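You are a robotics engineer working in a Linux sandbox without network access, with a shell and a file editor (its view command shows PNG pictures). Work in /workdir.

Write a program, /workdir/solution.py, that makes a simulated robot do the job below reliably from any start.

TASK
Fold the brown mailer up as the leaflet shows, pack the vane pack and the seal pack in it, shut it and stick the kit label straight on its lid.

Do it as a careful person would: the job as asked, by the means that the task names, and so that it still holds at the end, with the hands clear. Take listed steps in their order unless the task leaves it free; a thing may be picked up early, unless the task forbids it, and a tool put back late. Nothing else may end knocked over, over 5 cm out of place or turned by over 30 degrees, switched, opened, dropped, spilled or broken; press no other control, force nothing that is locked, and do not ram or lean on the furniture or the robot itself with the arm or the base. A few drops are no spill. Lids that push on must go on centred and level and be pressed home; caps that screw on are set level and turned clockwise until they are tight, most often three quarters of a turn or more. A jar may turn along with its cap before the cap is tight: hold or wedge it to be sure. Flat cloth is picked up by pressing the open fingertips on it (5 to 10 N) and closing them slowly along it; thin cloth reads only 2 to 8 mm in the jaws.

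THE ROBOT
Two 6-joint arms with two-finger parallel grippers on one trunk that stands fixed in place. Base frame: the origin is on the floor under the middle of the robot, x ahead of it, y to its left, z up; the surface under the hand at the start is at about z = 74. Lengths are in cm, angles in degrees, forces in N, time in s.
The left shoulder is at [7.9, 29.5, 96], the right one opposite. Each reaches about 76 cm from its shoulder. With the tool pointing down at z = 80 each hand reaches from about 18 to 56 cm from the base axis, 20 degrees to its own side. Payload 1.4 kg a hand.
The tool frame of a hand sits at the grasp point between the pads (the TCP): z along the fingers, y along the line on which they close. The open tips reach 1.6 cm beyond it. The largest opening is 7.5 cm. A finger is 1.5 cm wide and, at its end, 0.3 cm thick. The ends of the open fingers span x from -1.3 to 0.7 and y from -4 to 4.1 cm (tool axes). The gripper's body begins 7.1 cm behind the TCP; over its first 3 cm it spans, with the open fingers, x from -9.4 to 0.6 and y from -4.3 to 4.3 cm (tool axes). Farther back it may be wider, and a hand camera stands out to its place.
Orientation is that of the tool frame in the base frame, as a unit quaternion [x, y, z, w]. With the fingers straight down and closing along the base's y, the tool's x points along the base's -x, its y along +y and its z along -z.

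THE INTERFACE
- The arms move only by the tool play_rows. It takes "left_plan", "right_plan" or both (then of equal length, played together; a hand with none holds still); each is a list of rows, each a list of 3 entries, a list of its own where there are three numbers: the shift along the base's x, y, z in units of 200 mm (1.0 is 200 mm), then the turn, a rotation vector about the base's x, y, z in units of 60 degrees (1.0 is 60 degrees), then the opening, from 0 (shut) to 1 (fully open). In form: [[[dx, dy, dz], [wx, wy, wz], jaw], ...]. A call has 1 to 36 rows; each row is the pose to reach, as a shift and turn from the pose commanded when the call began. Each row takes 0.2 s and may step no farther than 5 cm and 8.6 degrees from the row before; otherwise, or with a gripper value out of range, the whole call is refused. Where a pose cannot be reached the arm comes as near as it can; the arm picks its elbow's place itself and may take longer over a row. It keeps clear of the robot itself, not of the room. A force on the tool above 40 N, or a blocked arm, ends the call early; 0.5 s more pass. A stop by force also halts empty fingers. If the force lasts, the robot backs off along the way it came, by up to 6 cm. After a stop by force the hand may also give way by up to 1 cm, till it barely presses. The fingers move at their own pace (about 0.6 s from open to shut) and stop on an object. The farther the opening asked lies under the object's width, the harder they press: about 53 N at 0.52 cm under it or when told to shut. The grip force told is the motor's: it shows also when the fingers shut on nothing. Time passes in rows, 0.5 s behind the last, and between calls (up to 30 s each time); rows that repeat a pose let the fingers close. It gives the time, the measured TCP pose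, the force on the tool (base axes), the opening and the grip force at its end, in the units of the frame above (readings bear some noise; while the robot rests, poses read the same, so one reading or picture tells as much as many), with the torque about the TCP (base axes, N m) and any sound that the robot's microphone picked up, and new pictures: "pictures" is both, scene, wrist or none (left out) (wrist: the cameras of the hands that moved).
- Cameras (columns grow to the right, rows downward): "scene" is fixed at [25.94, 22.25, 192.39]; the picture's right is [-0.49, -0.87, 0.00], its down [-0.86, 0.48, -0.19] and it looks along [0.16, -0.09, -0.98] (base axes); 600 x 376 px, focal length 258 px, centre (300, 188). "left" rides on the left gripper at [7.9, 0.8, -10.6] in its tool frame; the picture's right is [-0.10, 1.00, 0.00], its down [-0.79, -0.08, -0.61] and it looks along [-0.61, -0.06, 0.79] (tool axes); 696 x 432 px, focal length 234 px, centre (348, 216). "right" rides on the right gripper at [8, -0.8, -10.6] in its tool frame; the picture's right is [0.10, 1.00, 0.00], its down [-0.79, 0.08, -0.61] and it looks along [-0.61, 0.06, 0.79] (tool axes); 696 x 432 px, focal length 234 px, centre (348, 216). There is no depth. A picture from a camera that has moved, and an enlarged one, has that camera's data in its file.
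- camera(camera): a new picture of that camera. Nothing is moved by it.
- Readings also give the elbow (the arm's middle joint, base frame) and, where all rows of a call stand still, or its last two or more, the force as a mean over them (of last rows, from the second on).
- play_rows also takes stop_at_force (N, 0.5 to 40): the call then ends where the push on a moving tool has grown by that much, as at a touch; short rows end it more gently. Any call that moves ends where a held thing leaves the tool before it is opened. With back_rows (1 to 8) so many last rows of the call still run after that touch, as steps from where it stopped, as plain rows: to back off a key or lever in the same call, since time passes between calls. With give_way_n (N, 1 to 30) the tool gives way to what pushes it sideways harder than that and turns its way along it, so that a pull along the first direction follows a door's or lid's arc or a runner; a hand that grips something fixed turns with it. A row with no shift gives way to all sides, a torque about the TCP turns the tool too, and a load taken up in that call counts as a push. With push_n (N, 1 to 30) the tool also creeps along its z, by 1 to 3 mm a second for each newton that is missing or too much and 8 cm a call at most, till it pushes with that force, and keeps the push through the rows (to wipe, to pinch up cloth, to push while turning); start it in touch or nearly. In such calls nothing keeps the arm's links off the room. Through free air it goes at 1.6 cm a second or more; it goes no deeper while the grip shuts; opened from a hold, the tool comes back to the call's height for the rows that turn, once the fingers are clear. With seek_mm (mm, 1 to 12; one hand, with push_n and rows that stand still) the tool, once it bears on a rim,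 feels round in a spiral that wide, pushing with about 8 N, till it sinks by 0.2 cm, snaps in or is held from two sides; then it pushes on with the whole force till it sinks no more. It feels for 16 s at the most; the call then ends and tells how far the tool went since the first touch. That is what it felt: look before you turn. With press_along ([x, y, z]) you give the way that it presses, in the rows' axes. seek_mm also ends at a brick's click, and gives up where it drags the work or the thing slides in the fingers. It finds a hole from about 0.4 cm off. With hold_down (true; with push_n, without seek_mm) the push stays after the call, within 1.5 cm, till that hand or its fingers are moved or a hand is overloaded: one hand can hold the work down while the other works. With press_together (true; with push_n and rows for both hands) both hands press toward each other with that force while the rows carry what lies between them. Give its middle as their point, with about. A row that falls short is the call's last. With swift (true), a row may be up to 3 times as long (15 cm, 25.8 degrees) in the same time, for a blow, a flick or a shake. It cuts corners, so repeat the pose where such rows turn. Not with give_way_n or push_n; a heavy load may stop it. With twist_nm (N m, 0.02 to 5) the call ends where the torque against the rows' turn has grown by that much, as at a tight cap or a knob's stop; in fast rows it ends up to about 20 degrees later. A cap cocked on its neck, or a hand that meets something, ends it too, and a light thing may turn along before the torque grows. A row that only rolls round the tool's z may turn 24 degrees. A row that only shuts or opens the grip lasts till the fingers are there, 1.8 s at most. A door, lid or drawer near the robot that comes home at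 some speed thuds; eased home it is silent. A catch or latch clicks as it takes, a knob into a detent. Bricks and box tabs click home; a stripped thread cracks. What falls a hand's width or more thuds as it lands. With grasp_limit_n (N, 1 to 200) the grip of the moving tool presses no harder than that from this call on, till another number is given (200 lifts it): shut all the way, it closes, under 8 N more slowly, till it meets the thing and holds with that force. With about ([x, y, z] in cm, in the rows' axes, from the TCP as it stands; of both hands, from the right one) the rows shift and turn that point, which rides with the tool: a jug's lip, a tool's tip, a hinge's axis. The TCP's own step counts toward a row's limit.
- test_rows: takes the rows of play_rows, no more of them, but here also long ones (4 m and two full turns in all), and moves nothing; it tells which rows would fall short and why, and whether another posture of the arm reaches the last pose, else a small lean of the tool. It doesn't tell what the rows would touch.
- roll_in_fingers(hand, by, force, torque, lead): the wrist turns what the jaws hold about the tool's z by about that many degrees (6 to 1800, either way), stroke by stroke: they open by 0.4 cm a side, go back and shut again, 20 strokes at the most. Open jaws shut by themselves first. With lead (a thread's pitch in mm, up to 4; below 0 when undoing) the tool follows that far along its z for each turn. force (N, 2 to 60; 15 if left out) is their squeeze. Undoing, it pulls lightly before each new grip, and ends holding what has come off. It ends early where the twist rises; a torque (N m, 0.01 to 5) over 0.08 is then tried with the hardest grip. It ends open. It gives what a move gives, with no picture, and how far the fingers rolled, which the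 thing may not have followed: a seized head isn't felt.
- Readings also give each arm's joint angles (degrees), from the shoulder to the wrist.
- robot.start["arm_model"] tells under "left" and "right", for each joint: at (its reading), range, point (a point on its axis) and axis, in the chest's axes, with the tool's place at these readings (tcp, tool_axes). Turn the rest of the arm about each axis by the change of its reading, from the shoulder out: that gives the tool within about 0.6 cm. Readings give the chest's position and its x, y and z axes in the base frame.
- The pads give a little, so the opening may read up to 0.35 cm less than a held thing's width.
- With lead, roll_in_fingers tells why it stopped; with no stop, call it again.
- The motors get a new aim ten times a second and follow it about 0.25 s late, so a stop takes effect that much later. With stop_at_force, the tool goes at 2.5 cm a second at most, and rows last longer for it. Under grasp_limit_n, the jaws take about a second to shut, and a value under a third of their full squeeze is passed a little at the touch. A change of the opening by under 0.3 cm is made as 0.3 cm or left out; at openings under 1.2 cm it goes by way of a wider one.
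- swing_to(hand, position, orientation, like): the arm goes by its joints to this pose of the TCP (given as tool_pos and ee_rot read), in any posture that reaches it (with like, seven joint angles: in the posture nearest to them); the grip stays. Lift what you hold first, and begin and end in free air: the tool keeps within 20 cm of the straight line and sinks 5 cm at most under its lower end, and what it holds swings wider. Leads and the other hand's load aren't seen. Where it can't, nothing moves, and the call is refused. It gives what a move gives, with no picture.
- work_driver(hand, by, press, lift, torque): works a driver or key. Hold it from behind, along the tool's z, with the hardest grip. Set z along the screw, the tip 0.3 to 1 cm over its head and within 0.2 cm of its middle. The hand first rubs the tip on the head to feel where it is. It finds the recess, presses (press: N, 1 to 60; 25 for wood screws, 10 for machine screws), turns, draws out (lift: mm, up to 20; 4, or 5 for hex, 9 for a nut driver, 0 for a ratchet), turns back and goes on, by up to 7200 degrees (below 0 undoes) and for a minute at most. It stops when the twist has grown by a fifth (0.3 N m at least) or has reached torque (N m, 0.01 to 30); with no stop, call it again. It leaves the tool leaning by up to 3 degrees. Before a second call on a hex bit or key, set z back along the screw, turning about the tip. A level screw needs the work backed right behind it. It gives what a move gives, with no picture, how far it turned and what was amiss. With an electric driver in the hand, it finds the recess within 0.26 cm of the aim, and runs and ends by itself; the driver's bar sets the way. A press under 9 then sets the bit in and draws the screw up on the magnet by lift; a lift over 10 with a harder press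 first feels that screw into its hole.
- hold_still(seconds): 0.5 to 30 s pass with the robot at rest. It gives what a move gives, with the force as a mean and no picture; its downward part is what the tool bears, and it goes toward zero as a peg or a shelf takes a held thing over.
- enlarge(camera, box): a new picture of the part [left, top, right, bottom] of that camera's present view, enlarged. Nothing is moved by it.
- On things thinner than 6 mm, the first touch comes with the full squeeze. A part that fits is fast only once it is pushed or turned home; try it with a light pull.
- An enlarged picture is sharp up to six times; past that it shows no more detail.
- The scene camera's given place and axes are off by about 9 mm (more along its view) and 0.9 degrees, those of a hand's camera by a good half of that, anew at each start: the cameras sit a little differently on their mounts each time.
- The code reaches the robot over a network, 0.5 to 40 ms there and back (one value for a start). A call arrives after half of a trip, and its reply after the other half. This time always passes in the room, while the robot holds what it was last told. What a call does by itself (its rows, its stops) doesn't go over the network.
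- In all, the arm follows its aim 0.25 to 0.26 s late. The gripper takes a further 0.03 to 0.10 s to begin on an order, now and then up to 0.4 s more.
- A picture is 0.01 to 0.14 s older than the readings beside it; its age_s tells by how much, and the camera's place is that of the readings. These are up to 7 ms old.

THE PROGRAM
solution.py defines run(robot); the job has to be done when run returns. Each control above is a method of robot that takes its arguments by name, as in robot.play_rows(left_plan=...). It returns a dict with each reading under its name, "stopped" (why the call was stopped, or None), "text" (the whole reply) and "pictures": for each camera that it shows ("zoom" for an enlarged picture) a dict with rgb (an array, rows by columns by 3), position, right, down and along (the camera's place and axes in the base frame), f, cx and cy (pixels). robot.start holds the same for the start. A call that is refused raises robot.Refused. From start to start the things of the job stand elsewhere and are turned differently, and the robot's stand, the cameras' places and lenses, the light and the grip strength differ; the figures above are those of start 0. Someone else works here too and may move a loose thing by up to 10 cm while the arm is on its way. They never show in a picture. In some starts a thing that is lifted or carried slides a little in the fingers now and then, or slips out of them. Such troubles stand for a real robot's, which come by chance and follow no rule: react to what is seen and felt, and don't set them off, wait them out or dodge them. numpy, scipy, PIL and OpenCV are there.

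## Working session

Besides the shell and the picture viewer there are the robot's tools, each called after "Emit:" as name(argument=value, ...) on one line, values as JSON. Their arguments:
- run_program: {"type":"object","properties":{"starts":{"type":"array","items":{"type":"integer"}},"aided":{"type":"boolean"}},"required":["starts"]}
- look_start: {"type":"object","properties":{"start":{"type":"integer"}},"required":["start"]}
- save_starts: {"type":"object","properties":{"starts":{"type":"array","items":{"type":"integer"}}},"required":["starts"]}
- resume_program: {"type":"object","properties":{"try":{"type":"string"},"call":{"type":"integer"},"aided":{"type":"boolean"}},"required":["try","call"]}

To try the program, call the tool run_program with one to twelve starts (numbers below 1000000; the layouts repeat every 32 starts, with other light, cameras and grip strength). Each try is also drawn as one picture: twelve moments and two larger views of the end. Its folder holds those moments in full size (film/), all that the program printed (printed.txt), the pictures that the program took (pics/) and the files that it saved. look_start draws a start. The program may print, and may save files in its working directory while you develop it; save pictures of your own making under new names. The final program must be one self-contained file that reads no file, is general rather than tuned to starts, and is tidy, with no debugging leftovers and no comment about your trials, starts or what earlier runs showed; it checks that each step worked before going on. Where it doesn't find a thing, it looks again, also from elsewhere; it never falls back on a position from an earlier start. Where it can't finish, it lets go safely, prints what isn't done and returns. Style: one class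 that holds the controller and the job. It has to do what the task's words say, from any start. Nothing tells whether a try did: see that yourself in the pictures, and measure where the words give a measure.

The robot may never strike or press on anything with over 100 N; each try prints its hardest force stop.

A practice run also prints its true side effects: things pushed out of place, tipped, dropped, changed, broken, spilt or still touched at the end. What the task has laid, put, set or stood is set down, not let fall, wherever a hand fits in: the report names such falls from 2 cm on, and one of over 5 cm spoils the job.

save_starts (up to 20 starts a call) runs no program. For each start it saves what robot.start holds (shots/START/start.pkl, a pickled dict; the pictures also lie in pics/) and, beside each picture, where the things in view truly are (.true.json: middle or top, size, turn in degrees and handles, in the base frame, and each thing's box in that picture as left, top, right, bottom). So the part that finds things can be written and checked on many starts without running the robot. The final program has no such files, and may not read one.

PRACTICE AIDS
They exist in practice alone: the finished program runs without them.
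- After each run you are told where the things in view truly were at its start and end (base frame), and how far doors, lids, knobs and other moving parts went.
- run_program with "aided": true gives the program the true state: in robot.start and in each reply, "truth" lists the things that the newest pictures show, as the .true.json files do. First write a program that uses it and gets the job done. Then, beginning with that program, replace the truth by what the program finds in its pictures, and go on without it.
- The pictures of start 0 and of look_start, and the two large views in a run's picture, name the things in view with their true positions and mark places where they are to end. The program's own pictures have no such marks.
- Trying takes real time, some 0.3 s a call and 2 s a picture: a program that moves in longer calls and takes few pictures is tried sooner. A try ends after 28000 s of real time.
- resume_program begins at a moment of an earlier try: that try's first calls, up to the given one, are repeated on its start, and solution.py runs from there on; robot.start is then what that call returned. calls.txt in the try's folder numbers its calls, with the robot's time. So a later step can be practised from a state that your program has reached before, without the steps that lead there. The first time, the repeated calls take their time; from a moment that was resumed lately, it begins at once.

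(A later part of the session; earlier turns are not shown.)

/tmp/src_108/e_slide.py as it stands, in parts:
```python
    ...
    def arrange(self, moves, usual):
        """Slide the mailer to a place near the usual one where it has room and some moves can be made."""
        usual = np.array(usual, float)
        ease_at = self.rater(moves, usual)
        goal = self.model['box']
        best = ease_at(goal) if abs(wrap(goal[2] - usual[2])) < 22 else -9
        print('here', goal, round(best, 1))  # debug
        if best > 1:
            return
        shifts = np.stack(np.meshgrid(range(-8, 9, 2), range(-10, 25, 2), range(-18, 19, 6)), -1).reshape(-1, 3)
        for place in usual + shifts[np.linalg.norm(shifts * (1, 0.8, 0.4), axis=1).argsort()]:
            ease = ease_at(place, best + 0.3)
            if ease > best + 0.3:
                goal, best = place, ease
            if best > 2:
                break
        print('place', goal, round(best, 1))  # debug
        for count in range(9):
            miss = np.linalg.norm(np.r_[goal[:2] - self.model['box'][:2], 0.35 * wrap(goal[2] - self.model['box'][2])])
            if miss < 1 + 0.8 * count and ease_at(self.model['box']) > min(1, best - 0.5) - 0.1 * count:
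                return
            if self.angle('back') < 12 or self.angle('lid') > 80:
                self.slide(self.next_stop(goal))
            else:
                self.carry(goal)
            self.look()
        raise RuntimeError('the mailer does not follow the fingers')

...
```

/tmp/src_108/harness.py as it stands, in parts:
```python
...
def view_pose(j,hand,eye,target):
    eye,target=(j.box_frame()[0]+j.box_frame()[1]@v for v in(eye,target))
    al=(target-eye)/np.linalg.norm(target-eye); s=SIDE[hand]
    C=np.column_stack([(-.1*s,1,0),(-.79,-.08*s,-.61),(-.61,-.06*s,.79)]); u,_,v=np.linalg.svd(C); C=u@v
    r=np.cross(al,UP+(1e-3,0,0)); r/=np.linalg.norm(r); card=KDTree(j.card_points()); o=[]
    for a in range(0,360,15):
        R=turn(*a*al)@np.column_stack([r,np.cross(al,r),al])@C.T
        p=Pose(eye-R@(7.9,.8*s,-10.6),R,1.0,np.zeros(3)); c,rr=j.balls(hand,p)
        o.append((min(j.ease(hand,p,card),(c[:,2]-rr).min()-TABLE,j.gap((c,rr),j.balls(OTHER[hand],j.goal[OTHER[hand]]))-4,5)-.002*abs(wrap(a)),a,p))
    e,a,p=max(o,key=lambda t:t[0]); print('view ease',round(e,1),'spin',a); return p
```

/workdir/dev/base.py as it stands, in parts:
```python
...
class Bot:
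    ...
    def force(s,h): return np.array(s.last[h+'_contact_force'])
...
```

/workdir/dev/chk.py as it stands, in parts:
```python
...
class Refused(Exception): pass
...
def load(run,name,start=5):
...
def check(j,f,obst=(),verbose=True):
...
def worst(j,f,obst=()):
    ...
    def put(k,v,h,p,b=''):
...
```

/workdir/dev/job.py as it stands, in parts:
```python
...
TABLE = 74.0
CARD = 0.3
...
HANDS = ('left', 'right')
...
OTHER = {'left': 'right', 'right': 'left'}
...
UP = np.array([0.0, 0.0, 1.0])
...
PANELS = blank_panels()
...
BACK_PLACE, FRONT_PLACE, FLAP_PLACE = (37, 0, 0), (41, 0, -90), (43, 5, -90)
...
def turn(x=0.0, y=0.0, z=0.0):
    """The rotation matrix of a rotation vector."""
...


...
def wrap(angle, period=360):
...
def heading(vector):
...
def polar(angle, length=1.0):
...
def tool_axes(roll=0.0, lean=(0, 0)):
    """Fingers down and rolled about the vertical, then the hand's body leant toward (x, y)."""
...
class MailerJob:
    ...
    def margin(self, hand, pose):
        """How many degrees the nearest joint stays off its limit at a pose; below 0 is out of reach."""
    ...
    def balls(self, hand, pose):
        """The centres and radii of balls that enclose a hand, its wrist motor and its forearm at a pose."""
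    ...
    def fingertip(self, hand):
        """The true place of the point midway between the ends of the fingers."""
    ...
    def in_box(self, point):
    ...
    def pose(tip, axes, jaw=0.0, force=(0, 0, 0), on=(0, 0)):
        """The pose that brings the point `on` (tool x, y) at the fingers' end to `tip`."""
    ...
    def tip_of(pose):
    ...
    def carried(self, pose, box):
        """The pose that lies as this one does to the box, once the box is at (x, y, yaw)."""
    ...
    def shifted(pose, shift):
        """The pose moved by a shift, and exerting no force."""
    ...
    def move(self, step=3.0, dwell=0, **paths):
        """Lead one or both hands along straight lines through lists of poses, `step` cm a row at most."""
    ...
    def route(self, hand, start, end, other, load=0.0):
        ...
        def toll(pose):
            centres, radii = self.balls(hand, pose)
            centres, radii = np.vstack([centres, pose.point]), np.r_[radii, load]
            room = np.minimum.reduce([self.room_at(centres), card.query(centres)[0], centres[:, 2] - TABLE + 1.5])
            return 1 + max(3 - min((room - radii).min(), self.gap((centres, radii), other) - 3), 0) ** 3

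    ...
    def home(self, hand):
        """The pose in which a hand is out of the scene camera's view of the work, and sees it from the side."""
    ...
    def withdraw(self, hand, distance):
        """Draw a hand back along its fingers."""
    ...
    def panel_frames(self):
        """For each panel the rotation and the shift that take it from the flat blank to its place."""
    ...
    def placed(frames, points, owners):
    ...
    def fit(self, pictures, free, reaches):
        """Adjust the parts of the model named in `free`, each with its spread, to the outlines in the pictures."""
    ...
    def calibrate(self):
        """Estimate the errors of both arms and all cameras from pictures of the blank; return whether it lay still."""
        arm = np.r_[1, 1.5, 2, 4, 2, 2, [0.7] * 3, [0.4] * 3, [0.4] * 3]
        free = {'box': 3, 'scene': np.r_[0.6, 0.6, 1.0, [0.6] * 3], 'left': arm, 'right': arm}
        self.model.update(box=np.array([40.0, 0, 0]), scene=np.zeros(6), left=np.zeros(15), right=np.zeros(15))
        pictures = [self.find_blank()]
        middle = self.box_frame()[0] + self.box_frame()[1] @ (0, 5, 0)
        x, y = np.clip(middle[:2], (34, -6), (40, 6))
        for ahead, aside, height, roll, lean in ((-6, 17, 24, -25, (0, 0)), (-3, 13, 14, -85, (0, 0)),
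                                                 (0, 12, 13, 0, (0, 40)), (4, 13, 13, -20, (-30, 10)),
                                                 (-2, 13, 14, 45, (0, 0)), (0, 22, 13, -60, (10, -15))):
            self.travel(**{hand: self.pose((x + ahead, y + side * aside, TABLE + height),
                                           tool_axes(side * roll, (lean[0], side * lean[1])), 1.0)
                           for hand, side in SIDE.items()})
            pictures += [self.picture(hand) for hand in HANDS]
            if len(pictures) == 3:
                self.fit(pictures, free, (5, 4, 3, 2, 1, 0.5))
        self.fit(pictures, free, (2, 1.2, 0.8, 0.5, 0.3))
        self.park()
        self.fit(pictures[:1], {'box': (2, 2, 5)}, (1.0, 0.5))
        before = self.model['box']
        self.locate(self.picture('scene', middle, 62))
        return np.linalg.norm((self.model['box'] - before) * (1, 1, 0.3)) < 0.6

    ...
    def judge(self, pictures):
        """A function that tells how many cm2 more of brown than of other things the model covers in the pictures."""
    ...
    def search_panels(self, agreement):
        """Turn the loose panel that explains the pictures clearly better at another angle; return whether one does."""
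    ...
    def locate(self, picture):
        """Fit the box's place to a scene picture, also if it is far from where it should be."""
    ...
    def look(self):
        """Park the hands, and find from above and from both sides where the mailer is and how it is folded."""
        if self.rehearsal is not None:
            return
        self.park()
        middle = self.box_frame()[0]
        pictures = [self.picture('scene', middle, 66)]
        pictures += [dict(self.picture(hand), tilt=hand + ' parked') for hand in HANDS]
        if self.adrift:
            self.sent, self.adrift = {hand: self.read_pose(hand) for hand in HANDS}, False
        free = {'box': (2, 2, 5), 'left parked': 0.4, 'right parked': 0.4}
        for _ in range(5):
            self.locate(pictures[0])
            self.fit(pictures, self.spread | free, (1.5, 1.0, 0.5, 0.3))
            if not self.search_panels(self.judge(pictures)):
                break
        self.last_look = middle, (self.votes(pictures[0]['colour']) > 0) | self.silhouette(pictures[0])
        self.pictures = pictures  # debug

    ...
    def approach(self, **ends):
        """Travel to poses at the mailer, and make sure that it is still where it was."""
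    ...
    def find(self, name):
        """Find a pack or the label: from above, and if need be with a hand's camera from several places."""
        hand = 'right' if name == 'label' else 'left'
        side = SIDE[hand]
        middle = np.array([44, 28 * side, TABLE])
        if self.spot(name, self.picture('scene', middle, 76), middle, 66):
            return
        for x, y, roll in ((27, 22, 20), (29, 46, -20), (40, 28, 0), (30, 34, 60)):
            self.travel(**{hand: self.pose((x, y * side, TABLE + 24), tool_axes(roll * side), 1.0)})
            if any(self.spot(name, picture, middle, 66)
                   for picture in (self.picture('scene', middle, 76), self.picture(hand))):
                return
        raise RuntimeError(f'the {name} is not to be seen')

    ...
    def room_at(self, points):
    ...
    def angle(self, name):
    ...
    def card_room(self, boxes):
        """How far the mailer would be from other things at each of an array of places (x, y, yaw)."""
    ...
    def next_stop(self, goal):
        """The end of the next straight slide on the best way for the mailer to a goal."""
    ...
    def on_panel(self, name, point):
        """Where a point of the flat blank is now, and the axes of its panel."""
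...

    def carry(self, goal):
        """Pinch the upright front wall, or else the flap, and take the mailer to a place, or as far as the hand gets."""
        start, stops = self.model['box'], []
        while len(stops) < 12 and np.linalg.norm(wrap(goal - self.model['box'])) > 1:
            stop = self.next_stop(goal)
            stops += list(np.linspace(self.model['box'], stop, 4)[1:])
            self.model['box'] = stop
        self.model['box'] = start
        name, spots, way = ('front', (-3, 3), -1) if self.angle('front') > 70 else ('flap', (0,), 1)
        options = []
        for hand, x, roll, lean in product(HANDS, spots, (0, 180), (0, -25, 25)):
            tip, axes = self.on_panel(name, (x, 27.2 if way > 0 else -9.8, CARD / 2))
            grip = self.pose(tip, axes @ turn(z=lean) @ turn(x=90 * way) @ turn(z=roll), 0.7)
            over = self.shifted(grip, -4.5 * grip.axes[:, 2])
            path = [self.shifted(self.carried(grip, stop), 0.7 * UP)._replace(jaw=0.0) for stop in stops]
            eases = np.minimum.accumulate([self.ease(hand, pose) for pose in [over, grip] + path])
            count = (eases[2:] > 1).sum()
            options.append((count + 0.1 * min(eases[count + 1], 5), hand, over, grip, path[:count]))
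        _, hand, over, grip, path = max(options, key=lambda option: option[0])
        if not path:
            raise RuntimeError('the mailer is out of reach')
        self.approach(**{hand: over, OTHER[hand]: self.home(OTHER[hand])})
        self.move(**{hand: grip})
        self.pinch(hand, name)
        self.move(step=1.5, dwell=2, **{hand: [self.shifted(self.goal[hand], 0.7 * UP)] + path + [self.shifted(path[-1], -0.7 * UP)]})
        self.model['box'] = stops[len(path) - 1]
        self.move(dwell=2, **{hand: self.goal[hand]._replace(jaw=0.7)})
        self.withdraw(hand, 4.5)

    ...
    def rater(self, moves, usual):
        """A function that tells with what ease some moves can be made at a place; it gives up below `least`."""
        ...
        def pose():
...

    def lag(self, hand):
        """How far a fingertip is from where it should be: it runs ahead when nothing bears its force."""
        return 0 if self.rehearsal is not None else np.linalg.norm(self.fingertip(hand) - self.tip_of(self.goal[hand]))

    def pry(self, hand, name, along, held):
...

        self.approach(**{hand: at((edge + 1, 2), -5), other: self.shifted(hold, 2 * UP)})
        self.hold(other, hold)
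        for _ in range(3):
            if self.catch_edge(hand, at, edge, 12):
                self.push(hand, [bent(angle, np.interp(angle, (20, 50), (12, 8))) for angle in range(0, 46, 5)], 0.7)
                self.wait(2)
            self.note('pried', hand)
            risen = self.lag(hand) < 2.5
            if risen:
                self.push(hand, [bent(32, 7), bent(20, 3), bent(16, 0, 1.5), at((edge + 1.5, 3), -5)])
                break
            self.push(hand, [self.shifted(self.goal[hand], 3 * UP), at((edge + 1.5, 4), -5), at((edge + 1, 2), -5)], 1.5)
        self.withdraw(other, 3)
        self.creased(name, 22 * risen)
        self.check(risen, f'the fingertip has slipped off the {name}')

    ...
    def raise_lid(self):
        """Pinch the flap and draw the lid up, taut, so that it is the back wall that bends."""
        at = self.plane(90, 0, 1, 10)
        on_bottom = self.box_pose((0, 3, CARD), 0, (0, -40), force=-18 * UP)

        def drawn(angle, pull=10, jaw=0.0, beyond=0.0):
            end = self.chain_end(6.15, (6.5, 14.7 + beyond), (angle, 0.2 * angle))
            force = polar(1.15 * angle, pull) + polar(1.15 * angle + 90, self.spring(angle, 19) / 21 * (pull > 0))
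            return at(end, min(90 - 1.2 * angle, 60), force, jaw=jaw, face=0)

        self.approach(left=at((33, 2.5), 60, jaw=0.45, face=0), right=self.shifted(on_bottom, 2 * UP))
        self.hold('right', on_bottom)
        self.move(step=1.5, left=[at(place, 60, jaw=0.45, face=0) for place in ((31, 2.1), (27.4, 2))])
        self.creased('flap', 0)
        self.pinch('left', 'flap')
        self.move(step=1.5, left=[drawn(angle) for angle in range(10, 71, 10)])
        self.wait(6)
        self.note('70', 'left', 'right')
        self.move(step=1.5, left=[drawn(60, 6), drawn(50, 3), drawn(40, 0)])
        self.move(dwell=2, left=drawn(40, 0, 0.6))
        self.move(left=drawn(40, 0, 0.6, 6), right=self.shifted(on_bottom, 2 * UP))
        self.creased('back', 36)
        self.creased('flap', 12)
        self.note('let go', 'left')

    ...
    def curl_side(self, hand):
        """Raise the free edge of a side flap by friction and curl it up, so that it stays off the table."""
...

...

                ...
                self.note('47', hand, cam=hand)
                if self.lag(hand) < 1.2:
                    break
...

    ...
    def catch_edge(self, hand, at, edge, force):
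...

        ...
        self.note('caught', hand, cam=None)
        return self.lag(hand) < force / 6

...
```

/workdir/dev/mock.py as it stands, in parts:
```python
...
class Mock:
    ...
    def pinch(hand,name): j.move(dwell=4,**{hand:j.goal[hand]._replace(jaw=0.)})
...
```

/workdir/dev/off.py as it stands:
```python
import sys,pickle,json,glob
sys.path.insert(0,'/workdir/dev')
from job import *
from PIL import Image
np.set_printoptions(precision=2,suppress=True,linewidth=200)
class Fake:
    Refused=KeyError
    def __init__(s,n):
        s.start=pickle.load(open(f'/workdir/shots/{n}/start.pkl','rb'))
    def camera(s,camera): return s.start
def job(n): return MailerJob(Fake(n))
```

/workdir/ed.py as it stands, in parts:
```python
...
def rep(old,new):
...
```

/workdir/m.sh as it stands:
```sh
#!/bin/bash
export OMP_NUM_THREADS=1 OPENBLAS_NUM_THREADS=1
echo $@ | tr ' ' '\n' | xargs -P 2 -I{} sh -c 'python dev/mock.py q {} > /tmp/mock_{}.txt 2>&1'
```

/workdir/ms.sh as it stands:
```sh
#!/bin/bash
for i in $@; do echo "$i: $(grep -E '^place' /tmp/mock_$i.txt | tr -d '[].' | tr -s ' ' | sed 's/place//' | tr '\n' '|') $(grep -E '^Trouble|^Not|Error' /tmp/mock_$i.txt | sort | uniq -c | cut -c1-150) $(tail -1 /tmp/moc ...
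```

```bash
cd /workdir && cat ed.py dev/chk.py && cat dev/mock.py | head -120 && cat mk.py lint.py
```

```text
import glob
def rep(old,new):
    fs=[f for f in glob.glob('/workdir/src/*.py') if old in open(f).read()]
    assert len(fs)==1 and open(fs[0]).read().count(old)==1,(old[:60],fs)
    s=open(fs[0]).read(); open(fs[0],'w').write(s.replace(old,new))
def put(text):
    """replace (or append to file given by last use) methods by name"""
    import re
    for m in re.finditer(r'(?ms)^((?:    @staticmethod\n)?    def (\w+)\(.*?)(?=^    @staticmethod|^    def |\Z)',text):
        body,name=m.group(1).rstrip()+'\n',m.group(2)
        for f in sorted(glob.glob('/workdir/src/[a-y]_*.py')):
            s=open(f).read(); k=re.search(r'(?ms)^(?:    @staticmethod\n)?    def '+name+r'\(.*?\n(?=\n    @staticmethod|\n    def |\n+    # ---|\n*\Z)',s)
            if k: open(f,'w').write(s[:k.start()]+body+s[k.end():]); break
        else:
            f=put.file; s=open(f).read().rstrip()+'\n\n'+body; open(f,'w').write(s); print('added',name,'to',f)
put.file='/workdir/src/g_fold.py'
def drop(*names):
    import re
    for name in names:
        for f in sorted(glob.glob('/workdir/src/[a-y]_*.py')):
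            s=open(f).read(); k=re.search(r'(?ms)^(?:    @staticmethod\n)?    def '+name+r'\(.*?\n(?=\n    @staticmethod|\n    def |\n+    # ---|\n*\Z)',s)
            if k: open(f,'w').write(s[:k.start()].rstrip('\n')+'\n'+s[k.end():]); break
        else: print('no',name)
import sys,pickle,glob; sys.path.insert(0,'/workdir/dev')
from off import *
from job import *
np.set_printoptions(precision=2,suppress=True,linewidth=200)
import __main__
class Refused(Exception): pass
__main__.Refused=Refused
def load(run,name,start=5):
    j=job(start); st=pickle.load(open(glob.glob(f'/workdir/runs/{run:03d}_start{start}/ck_{name}.pkl')[0],'rb'))[0]
    j.__dict__.update(st); j.goal={h:Pose(*v) for h,v in j.goal.items()}; j.map_room(); j.note=lambda *a,**k:None
    return j
def setup(j,box=None,**ang):
    if box is not None: j.model['box']=np.array(box,float)
    for k,v in ang.items():
        for n in PANELS:
            if n==k.replace('_',' ') or n.endswith(' '+k.replace('_',' ')): j.model[n]=np.array([float(v)])
def dense(j,names):
    pts=[];fr=j.panel_frames()
    for i,(n,p) in enumerate(PANELS.items()):
        if n in names:
            o=np.array(p.outline,np.float32); g=np.stack(np.meshgrid(np.arange(-24,24,.5),np.arange(-14,31,.5)),-1).reshape(-1,2)
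            g=[(x,y,.15) for x,y in g if cv2.pointPolygonTest(o,(float(x),float(y)),False)>=0]
            pts.append(np.array(g)@fr[0][i].T+fr[1][i])
    return np.concatenate(pts)
def check(j,f,obst=(),verbose=True):
    seq=j.rehearse(f); cur={}; out=[]
    P=dense(j,obst) if obst else None
    for h,p in seq:
        cur[h]=Pose(*j.forward(h,j.posture(h,p)+j.model[h][:6])[:2],p.jaw,p.force); g=j.gap(*[j.balls(k,cur[k]) for k in HANDS]) if len(cur)==2 else 99
        c,r=j.balls(h,p); o=j.gap((c,r),(P,np.zeros(len(P)))) if obst else 99
        out.append((j.margin(h,p),g,(j.room_at(c)-r).min(),o,(c[6:,2]-r[6:]).min()-TABLE))
        if verbose: print(h[0],j.in_box(j.tip_of(p)),'margin gap room card table',np.array(out[-1]),j.posture(h,p).round())
    return np.min(out,0)
BN=['f1','f2','f3','g1','g2','g3','body','fin','cam','mount','wrist','motor','fa1','fa2','fa3']
def worst(j,f,obst=()):
    seq=j.rehearse(f); cur={}; W={}
    P=dense(j,obst) if obst else None
    def put(k,v,h,p,b=''):
        if k not in W or v<W[k][0]: W[k]=(v,f"{h[0]}{j.in_box(j.tip_of(p)).round().astype(int)}{b}")
    for h,p in seq:
        cur[h]=Pose(*j.forward(h,j.posture(h,p)+j.model[h][:6])[:2],p.jaw,p.force)
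        if len(cur)==2:
            A,B=[j.balls(k,cur[k]) for k in HANDS]; G=np.linalg.norm(A[0][:,None]-B[0],axis=2)-A[1][:,None]-B[1]; i,k=np.unravel_index(G.argmin(),G.shape); put('gap',G.min(),h,p,BN[i]+'/'+BN[k])
        c,r=j.balls(h,p); put('margin',j.margin(h,p),h,p); v=j.room_at(c)-r; put('room',v.min(),h,p,BN[v.argmin()])
        if obst: v=KDTree(P).query(c)[0]-r; put('card_'+h[0],v.min(),h,p,BN[v.argmin()])
        v=c[6:,2]-r[6:]-TABLE; put('table',v.min(),h,p,BN[6+v.argmin()])
    return ' | '.join(f'{k} {v:.1f} {s}' for k,(v,s) in W.items())
def hand_pts(jaw=0):
    P=[]
    for d in np.arange(0,8.8,.7):
        for x in np.arange(0.7,-0.76-0.95*d,-.7):
            for s in(-1,1): P.append((x,s*(jaw*3.75+.3+.21*d),1.6-d))
    for d in (8.7,10.2,11.7):
        for x in np.linspace(-9.4,.6,11):
            for y in np.linspace(-4.6,4.6,9): P.append((x,y,1.6-d))
    for d in (13,15,17):
        for x in np.linspace(-8,-.8,6):
            for y in (-3.5,0,3.5): P.append((x,y,1.6-d))
    return np.array(P)
HP=hand_pts()
def clear(j,h,p,tree):
    c,r=j.balls(h,p); Q=p.point+(HP if p.jaw==0 else hand_pts(p.jaw))@p.axes.T
    return min(tree.query(Q)[0].min(),(tree.query(c[8:])[0]-r[8:]).min()), min(Q[Q.shape[0]//3:,2].min()-TABLE,(c[8:,2]-r[8:]).min()-TABLE)
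"""ideal offline run: the world follows the program's own model; finds Python errors and reach problems"""
import sys,pickle,json,time,traceback; sys.path.insert(0,'/workdir/dev')
from job import *
np.set_printoptions(precision=2,suppress=True,linewidth=200)
class Mock:
    class Refused(Exception): pass
    def __init__(s,n):
        s.start=pickle.load(open(f'/workdir/shots/{n}/start.pkl','rb')); s.r={k:v for k,v in s.start.items() if k!='pictures'}; s.r['text']=''; s.r['stopped']=None; s.n=0; s.r['clock']=0; s.worst={}
        s.cams={}
        for c,p in s.start['pictures'].items():
            A=np.column_stack([p['right'],p['down'],p['along']]); P=np.array(p['position'])
            if c in HANDS: t,R=s.pose(c); A,P=R.T@A,R.T@(P-t)
            s.cams[c]=(P,A,p['f'],p['cx'],p['cy'],p['rgb'].shape[:2])
    def pose(s,h): return np.array(s.r[h+'_tool_pos'],float),Rotation.from_quat(s.r[h+'_ee_rot']).as_matrix()
    def play_rows(s,**k):
        s.n+=1; j=s.j; P0={h:s.pose(h) for h in HANDS}; n=len(next(iter(k.values()))); assert 1<=n<=36
        for i in range(n):
            for h in HANDS:
                if h+'_plan' in k:
                    d,w,jaw=k[h+'_plan'][i]; s.r[h+'_tool_pos']=P0[h][0]+20*np.array(d); s.r[h+'_ee_rot']=Rotation.from_matrix(turn(*60*np.array(w))@P0[h][1]).as_quat(); s.r[h+'_grip_width']=7.5*jaw
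        s.r['clock']+=.2*n+.5; j.clicks+=1; return dict(s.r)
    def hold_still(s,seconds): assert .5<=seconds<=30; s.n+=1; s.r['clock']+=seconds; return dict(s.r)
    def render(s,c,box=None):
        P,A,f,cx,cy,(H,W)=s.cams[c]; j=s.j
        if c in HANDS: t,R=s.pose(c); P,A=t+R@P,R@A
        if box: z=W/(box[2]-box[0]); f,cx,cy=f*z,(cx-box[0])*z,(cy-box[1])*z
        im=np.full((H,W,3),170,np.uint8); pic=dict(position=P,right=A[:,0],down=A[:,1],along=A[:,2],f=f,cx=cx,cy=cy)
        def poly(Q,col):
            u,d=j.project(pic,Q,(P,A))
            if (d>1).sum()>2: cv2.fillPoly(im,[np.round((u[d>1]-.5)*8).astype(np.int32)],col,cv2.LINE_AA,3)
        for q in j.faces(): poly(q,(170,130,90))
        return dict(pic,rgb=im)
    def camera(s,camera): s.n+=1; return dict(pictures={camera:s.render(camera)},text='')
    def enlarge(s,camera,box): s.n+=1; return dict(pictures={'zoom':s.render(camera,box)},text='')
def mock(n,verbose=True):
    r=Mock(n); j=r.j=MailerJob(r); j.note=lambda *a,**k:None
    T={t['name']:t for t in json.load(open(f'/workdir/shots/{n}/pics/000_scene.true.json'))['things']} if 0 else None
    import glob
    T={}
    for f in glob.glob(f'/workdir/shots/{n}/pics/*.true.json'):
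        d=json.load(open(f)); T.update({t['name']:t for t in (d if isinstance(d,list) else d['things'])})
    W={k:np.array([*T[v]['centre'][:2],T[v]['yaw']+o],float) for k,v,o in(('vane pack','vane pack',0),('seal pack','seal pack',0),('label','kit label',90),('box','brown mailer',0))}
    def find_blank(): j.model['box']=W['box'].copy(); return j.picture('scene',j.box_frame()[0],62)
    def spot(name,*a): j.things[name]=W[name].copy(); j.map_room(); return True
    def pull(name,place,f=j.pull_nearer): f(name,place); W[name][:2]+=polar(heading(j.mount['left'][:2]-place[:2]),8)
    packed={}
    def down(name,pose,over,f=j.set_pack_down):
        f(name,pose,over); W[name]=np.r_[j.tip_of(pose)[:2],0]
        if over>6: packed[name]=j.in_box(j.tip_of(pose))[0]
    def packed_at(name,f=j.packed_at): f(name); return packed.get(name)
    def pinch(hand,name): j.move(dwell=4,**{hand:j.goal[hand]._replace(jaw=0.)})
    def wait(t,f=j.wait): f(t); j.clicks+=1
    def wing(h,f=j.fold_wing): f(h); j.creased(h+' wing',97)
    st={}
    def lshift(place,h,within,slope=0,f=j.label_shift):
        if j.rehearsal is None and not st.get('ran'): st['ran']=1; f(place,h,within,slope)
        return None if within==2.5 and not st.get('stuck') else np.zeros(3)
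    def stick(g,f=j.stick_label): f(g); st['stuck']=j.rehearsal is None
    def backdrop():
        j.backdrop[max(int(W['label'][0]+13),68):]=True; j.map_room()
    j.find_blank,j.spot,j.pull_nearer,j.set_pack_down,j.packed_at,j.pinch,j.wait,j.fold_wing,j.label_shift,j.stick_label,j.find_backdrop=find_blank,spot,pull,down,packed_at,pinch,wait,wing,lshift,stick,backdrop
    j.holds=lambda n:True; j.lag=lambda h:0; j.fingertip=lambda h:j.tip_of(j.goal[h])
    if not verbose:
        j.calibrate=lambda:(find_blank(),True)[1]; j.look=lambda:j.rehearsal is None and j.park()
    ach=j.achieve
    def a(what,*x,**k):
        t=time.time(); c=r.r['clock']; ach(what,*x,**k); print(f'== {what} {r.r["clock"]-c:.0f}s cpu {time.time()-t:.0f} box',j.model['box'].round())
    j.achieve=a; j.work(); print('start',n,'clock',round(r.r['clock']),'calls',r.n); return j
if __name__=='__main__':
    for n in sys.argv[2:]: mock(int(n),sys.argv[1]=='v')
import sys,glob,base64,pickle,re
class Refused(Exception): pass
s=''.join(open(f).read() for f in sorted(glob.glob('src/[a-y]_*.py')))
open('dev/job.py','w').write(s)
if len(sys.argv)==1:
    s=''.join(l for l in s.splitlines(True) if not l.lstrip().startswith('self.note(') and not l.rstrip().endswith('# debug'))+open('src/z_run.py').read()
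else:
    st=''
    if len(sys.argv)>2:
        r,_,k=sys.argv[2].partition(':')
        f,=glob.glob(f'runs/{int(r):03d}_start{k or "*"}/ck_{sys.argv[3]}.pkl'); b=open(f,'rb').read(); st=base64.b64encode(b).decode(); print('resume',f.split('/')[1],'call',pickle.loads(b)[1])
    s+=open('src/harness.py').read()+open('dev/stages.py').read()+f'STATE={st!r}\n'+open('dev/'+sys.argv[1]+'.py').read()
compile(s,'s','exec'); open('solution.py','w').write(s)
import ast,builtins,re,sys
src=open('solution.py').read(); t=ast.parse(src)
defs={n.name for n in ast.walk(t) if isinstance(n,ast.FunctionDef)}
attrs={n.attr for n in ast.walk(t) if isinstance(n,ast.Attribute) and isinstance(n.value,ast.Name) and n.value.id=='self' and isinstance(n.ctx,ast.Store)}
used={n.attr for n in ast.walk(t) if isinstance(n,ast.Attribute) and isinstance(n.value,ast.Name) and n.value.id=='self' and isinstance(n.ctx,ast.Load)}
print('undefined attrs',used-defs-attrs)
names={n.id for n in ast.walk(t) if isinstance(n,ast.Name) and isinstance(n.ctx,ast.Load)}
stored={n.id for n in ast.walk(t) if isinstance(n,ast.Name) and isinstance(n.ctx,ast.Store)}|{n.arg for n in ast.walk(t) if isinstance(n,ast.arg)}|{(a.asname or a.name) for n in ast.walk(t) if isinstance(n,(ast.Import,ast.ImportFrom)) for a in n.names}
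print('undefined names',names-stored-defs-set(dir(builtins))-{'MailerJob','trouble'})
print('unused',(defs|attrs)-used-names-{'__init__','run','work'},stored-names-{'_'})
print('long lines',[i+1 for i,l in enumerate(src.splitlines()) if len(l)>120])
```

```bash
cd /workdir && python mk.py && cat > /tmp/t.py <<'E'
import sys; sys.path.insert(0,'/workdir/dev')
from chk import *
j=load(108,'survey',8)
j.model.update(left=np.zeros(15),right=np.zeros(15))
for P in ((-6, 17, 24, -25, (0, 0)), (-3, 13, 14, -85, (0, 0)),(0, 12, 13, 0, (0, 40)), (4, 13, 13, -20, (-30, 10)),(-2, 13, 14, 45, (0, 0)), (0, 22, 13, -60, (10, -15)),(-2, 20, 13, -60, (5, -15)),(-3, 20, 13, -60, (10, -15)),(-3, 20, 13, -60, (5, -12))):
    ahead,aside,height,roll,lean=P
    o=[]
    for x in(34,40):
        for y in(-6,6):
            o.append(j.margin('left',j.pose((x+ahead,y+aside,TABLE+height),tool_axes(roll,lean),1.)))
    print(P,np.round(o))
for x,y,roll in ((27, 22, 20), (29, 46, -20), (40, 28, 0), (30, 34, 60)):
    print(j.margin('left',j.pose((x, y, TABLE + 24), tool_axes(roll), 1.0)))
E
python /tmp/t.py
```

```text
(-6, 17, 24, -25, (0, 0)) [5. 7. 1. 5.]
(-3, 13, 14, -85, (0, 0)) [24. 29. 19. 26.]
(0, 12, 13, 0, (0, 40)) [49. 40. 48. 34.]
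(4, 13, 13, -20, (-30, 10)) [56. 42. 62. 55.]
(-2, 13, 14, 45, (0, 0)) [26. 29. 21. 26.]
(0, 22, 13, -60, (10, -15)) [ 9. 18.  0. 12.]
(-2, 20, 13, -60, (5, -15)) [14. 23.  8. 19.]
(-3, 20, 13, -60, (10, -15)) [10. 19.  3. 14.]
(-3, 20, 13, -60, (5, -12)) [17. 25. 11. 21.]
6.899439114297422
6.412288889920617
0.9241992061560609
6.96493496112555
```

```bash
cd /workdir && cat > /tmp/e.py <<'E'
from ed import *
rep("(-2, 13, 14, 45, (0, 0)), (0, 22, 13, -60, (10, -15))):","(-2, 13, 14, 45, (0, 0)), (-2, 20, 13, -60, (5, -15))):")
rep("self.pose((x, y * side, TABLE + 24), tool_axes(roll * side), 1.0)","self.pose((x, y * side, TABLE + 22), tool_axes(roll * side, (-10, 0)), 1.0)")
rep("""        for _ in range(5):
            self.locate(pictures[0])
            self.fit(pictures, self.spread | free, (1.5, 1.0, 0.5, 0.3))
            if not self.search_panels(self.judge(pictures)):
                break""","""        for rounds_left in range(5, -1, -1):
            self.locate(pictures[0])
            self.fit(pictures, self.spread | free, (1.5, 1.0, 0.5, 0.3))
            if not rounds_left or not self.search_panels(self.judge(pictures)):
                break""")
rep("risen = self.lag(hand) < 2.5","risen = self.overrun(hand) < 1.9")
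rep("if self.lag(hand) < 1.2:","if self.overrun(hand) < 1:")
rep("return self.lag(hand) < force / 6","return self.overrun(hand) < force / 6")
rep('''    def lag(self, hand):
        """How far a fingertip is from where it should be: it runs ahead when nothing bears its force."""
        return 0 if self.rehearsal is not None else np.linalg.norm(self.fingertip(hand) - self.tip_of(self.goal[hand]))
''','''    def overrun(self, hand):
        """How far a fingertip has run ahead over the table, as it does when nothing bears its force."""
        if self.rehearsal is not None:
            return 0
        return (self.fingertip(hand) - self.tip_of(self.goal[hand]))[:2] @ polar(heading(self.goal[hand].force))
''')
rep("((31, 2.1), (27.4, 2))","((31, 2.4), (27.4, 2.3))")
rep("room = np.minimum.reduce([self.room_at(centres), card.query(centres)[0], centres[:, 2] - TABLE + 1.5])",
    "room = np.min([self.room_at(centres), card.query(centres)[0] - 1.5, centres[:, 2] - TABLE + 1.5], 0)")
put('''
    def ease(self, hand, pose):
        """How well a pose can be taken, in cm: the least of its joint margin / 3 and its room to other things."""
        centres, radii = self.balls(hand, pose)
        room = np.minimum(self.room_at(centres), self.room_at(centres + np.clip(pose.force * (0.4, 0.4, 0), -2, 2)))
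        return min(self.margin(hand, pose) / 3, (room - radii).min())

    def card_points(self, but=()):
        """Points all over the mailer as it stands, but for some of its panels."""
        points, owners = np.vstack([self.surface[0], self.edges[0]]), np.r_[self.surface[1], self.edges[2]]
        wanted = ~np.isin(np.array(list(PANELS))[owners], but)
        return self.placed(self.panel_frames(), points[wanted], owners[wanted])

    def carry(self, goal):
        """Pinch the upright front wall, or else the flap, and take the mailer toward a place."""
        start, stops = self.model['box'], []
        while len(stops) < 12 and np.linalg.norm(wrap(goal - self.model['box'])) > 1:
            stop = self.next_stop(goal)
            stops += list(np.linspace(self.model['box'], stop, 4)[1:])
            self.model['box'] = stop
        self.model['box'] = start
        name = 'front' if self.angle('front') > 70 else 'flap'
        grips = self.carrying_grips(name, stops)
        for least in (1.5, 0.7, 0, -1):
            hand, grip, eases = max(grips, key=lambda grip: np.clip(grip[2] - least, 0, 0.01).sum() + grip[2].mean() / 1e4)
            stops_reached = stops[:(eases > least).sum()]
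            if len(stops_reached) >= min(3, len(stops)):
                break
        self.check(stops_reached, 'the mailer is out of reach')
        self.approach(**{hand: self.shifted(grip, -4.5 * grip.axes[:, 2]), OTHER[hand]: self.home(OTHER[hand])})
        self.move(**{hand: grip})
        self.pinch(hand, name)
        path = [self.carried(self.goal[hand], stop) for stop in (start, *stops_reached)]
        self.move(step=1.5, dwell=2, **{hand: [self.shifted(pose, 0.7 * UP) for pose in path] + path[-1:]})
        self.model['box'] = stops_reached[-1]
        self.move(dwell=2, **{hand: self.goal[hand]._replace(jaw=0.7)})
        self.withdraw(hand, 4.5)
''')
rep('''    def carry(self, goal):''','''    def carrying_grips(self, name, stops):
        """The grips on the front wall or the flap, each with its hand and the least ease on the way to each stop."""
        card, here = KDTree(self.in_box(self.card_points(but=[name]))), self.model['box']

        def ease(hand, pose, box):
            pose = self.carried(pose, box)
            centres, radii = self.balls(hand, pose)
            room = card.query((centres - (*box[:2], TABLE)) @ turn(z=box[2]))[0] - radii
            return min(self.ease(hand, pose), room.min())

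        spots, y = ((-3, 0, 3), -9.8) if name == 'front' else ((0,), 27.2)
        grips = []
        for hand, x, roll, lean in product(HANDS, spots, (0, 180), (0, -25, 25)):
            tip, axes = self.on_panel(name, (x, y, CARD / 2))
            grip = self.pose(tip, axes @ turn(z=lean) @ turn(x=90 * np.sign(y)) @ turn(z=roll), 0.7)
            first = min(ease(hand, self.shifted(grip, -back * grip.axes[:, 2]), here) for back in (0, 4.5))
            eases = [min(first, ease(hand, grip, stop)) for stop in stops]
            grips.append((hand, grip, np.minimum.accumulate(eases)))
        return grips

    def carry(self, goal):''')
rep("""            hand, grip, eases = max(grips, key=lambda grip: np.clip(grip[2] - least, 0, 0.01).sum() + grip[2].mean() / 1e4)
""","""            hand, grip, eases = max(grips, key=lambda grip: (10 + np.minimum(grip[2], 5))[grip[2] > least].sum())
""")
rep("""        self.check(stops_reached, 'the mailer is out of reach')
""","""        print('carry', name, hand, eases)  # debug
        self.check(stops_reached, 'the mailer is out of reach')
""")
E
PYTHONPATH=. python /tmp/e.py && sed -i 's/j.lag=lambda h:0/j.overrun=lambda h:0/' dev/mock.py && sed -i 's/o.append((min(j.ease(hand,p,card),/o.append((min(j.ease(hand,p),(card.query(c)[0]-rr).min(),/' src/harness.py && python mk.py && python lint.py && cat > /tmp/t.py <<'E'
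import sys; sys.path.insert(0,'/workdir/dev')
from chk import *
j=load(108,'survey',8)
j.model.update(left=np.zeros(15),right=np.zeros(15))
for x,y,roll in ((27, 22, 20), (29, 46, -20), (40, 28, 0), (30, 34, 60)):
    print(j.margin('left',j.pose((x, y, TABLE + 22), tool_axes(roll,(-10,0)), 1.0)))
E
python /tmp/t.py; time ./m.sh 1 8; ./ms.sh 1 8; grep -h carry /tmp/mock_1.txt /tmp/mock_8.txt
```

```text
undefined attrs set()
undefined names set()
unused set() set()
long lines [100, 432, 655, 855, 896, 931, 974, 1277, 1325, 1337, 1403, 1462, 1484, 1540, 1551, 1553, 1573, 1592, 1638, 1640, 1707, 1785, 1791]
18.969467841263665
19.26627962216901
18.67417526612539
20.235185507715983
1:  37 8 6 21| 49 10 -78 23| 43 14 -84 21| 43 22 -90 24| 37 24 -72 01| 43 5 -90 61| 37 4 -96 26| 41 0 -90 09| 39 6 -90 24| 43 15 -75 23|  start 1 clock 987 calls 406
8:  39 6 12 09| 45 14 -78 21| 41 22 -90 22| 37 24 -78 -05| 43 5 -90 45| 37 6 -96 23| 35 12 -72 12| 39 8 -90 22| 43 11 -3 22|  start 8 clock 981 calls 412
carry flap left [3.38 3.38 3.38 3.38 3.38 3.38 3.38 3.38 3.38]
carry front left [3.82 3.82 3.82 3.82 3.82 3.82 3.82 3.82 3.82 3.82 3.82 3.82]
carry front right [3.33 3.33 3.33]
carry front right [3.63 3.63 3.63 3.63 3.63 3.63]
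carry front left [3.51 3.51 3.51 3.51 3.51 3.51]
carry front left [2.09 2.09 2.09]
carry front right [2.09 2.09 2.09 2.09 2.09 2.09]
carry front left [2.09 2.09 2.09]
carry flap left [3.38 3.38 3.38 3.38 3.38 3.38 3.38 3.38 3.38]
carry front left [3.36 3.36 3.36 3.34 3.17 3.  ]
carry front right [3.63 3.63 3.63 3.63 3.63 3.63]
carry front left [2.98 2.98 2.98 2.98 2.98 2.98]
carry front left [2.09 2.09 2.09]
carry front left [2.09 2.09 2.09]
carry front left [2.09 2.09 2.09]
real	2m22.041s
user	3m28.137s
sys	0m18.057s
```

```bash
cd /workdir && ls runs/108_start8/*.pkl | xargs -n1 basename | tr '\n' ' ' && cat > /tmp/t.py <<'E'
import sys; sys.path.insert(0,'/workdir/dev')
from chk import *
j=load(108,'right_ears',8)
usual=np.array(FRONT_PLACE,float)
f=partial(j.fold_side,'right')
ease_at=j.rater(f,usual)
R=[]
for x in range(29,52,2):
  for y in range(10,37,2):
    for a in range(-126,-40,6):
        e=ease_at(np.array([x,y,a],float),-0.5)
        if e>-0.5: R.append((round(e,1),x,y,a))
R.sort(reverse=True); print(R[:25])
for b in (R[0][1:],(37,24,-78)):
    j.model['box']=np.array(b,float); print(b,worst(j,f),j.card_room(np.array(b,float)))
E
python /tmp/t.py
```

```text
ck_back.pkl ck_flap.pkl ck_front.pkl ck_label.pkl ck_left_ears.pkl ck_left_side.pkl ck_left_wing.pkl ck_lid.pkl ck_look1.pkl ck_look10.pkl ck_look11.pkl ck_look12.pkl ck_look13.pkl ck_look14.pkl ck_look15.pkl ck_look16.pkl ck_look17.pkl ck_look18.pkl ck_look19.pkl ck_look2.pkl ck_look20.pkl ck_look21.pkl ck_look22.pkl ck_look23.pkl ck_look24.pkl ck_look25.pkl ck_look26.pkl ck_look27.pkl ck_look28.pkl ck_look29.pkl ck_look3.pkl ck_look30.pkl ck_look31.pkl ck_look32.pkl ck_look33.pkl ck_look34.pkl ck_look35.pkl ck_look36.pkl ck_look37.pkl ck_look38.pkl ck_look4.pkl ck_look5.pkl ck_look6.pkl ck_look7.pkl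 ck_look8.pkl ck_look9.pkl ck_packing_seal.pkl ck_packing_vane.pkl ck_right_ears.pkl ck_right_side.pkl ck_right_wing.pkl ck_seal_aside.pkl ck_survey.pkl ck_vane_aside.pkl [(np.float64(0.7), 35, 26, -72), (np.float64(0.5), 35, 26, -66), (np.float64(0.2), 33, 26, -72), (np.float64(0.1), 37, 26, -78), (np.float64(0.1), 33, 28, -72), (np.float64(-0.1), 39, 24, -66), (np.float64(-0.2), 37, 26, -72), (np.float64(-0.2), 35, 26, -78), (np.float64(-0.2), 33, 26, -66), (np.float64(-0.2), 33, 26, -78), (np.float64(-0.2), 31, 26, -72), (np.float64(-0.3), 31, 28, -72), (np.float64(-0.5), 33, 24, -72)]
(35, 26, -72) margin 12.7 r[8 0 5] | room 0.7 r[19  0  1]wrist | table 2.8 r[15  0  1]cam | gap 5.7 r[8 0 2]fin/motor 8.953089277832968
(37, 24, -78) margin 13.4 l[-9 -6  8] | room -0.5 r[23  0  1]mount | table 2.8 r[15  0  1]cam | gap 5.4 r[8 0 2]fin/motor 10.387909724172175
```

```bash
cd /workdir && sed -i 's/range(-10, 25, 2), range(-18, 19, 6)/range(-10, 29, 2), range(-18, 19, 6)/' src/e_slide.py && cat dev/x22.py && python mk.py x22 && rm -rf /tmp/src_112 && cp -r src /tmp/src_112
```

```text
def experiment(j): whole(j)
```

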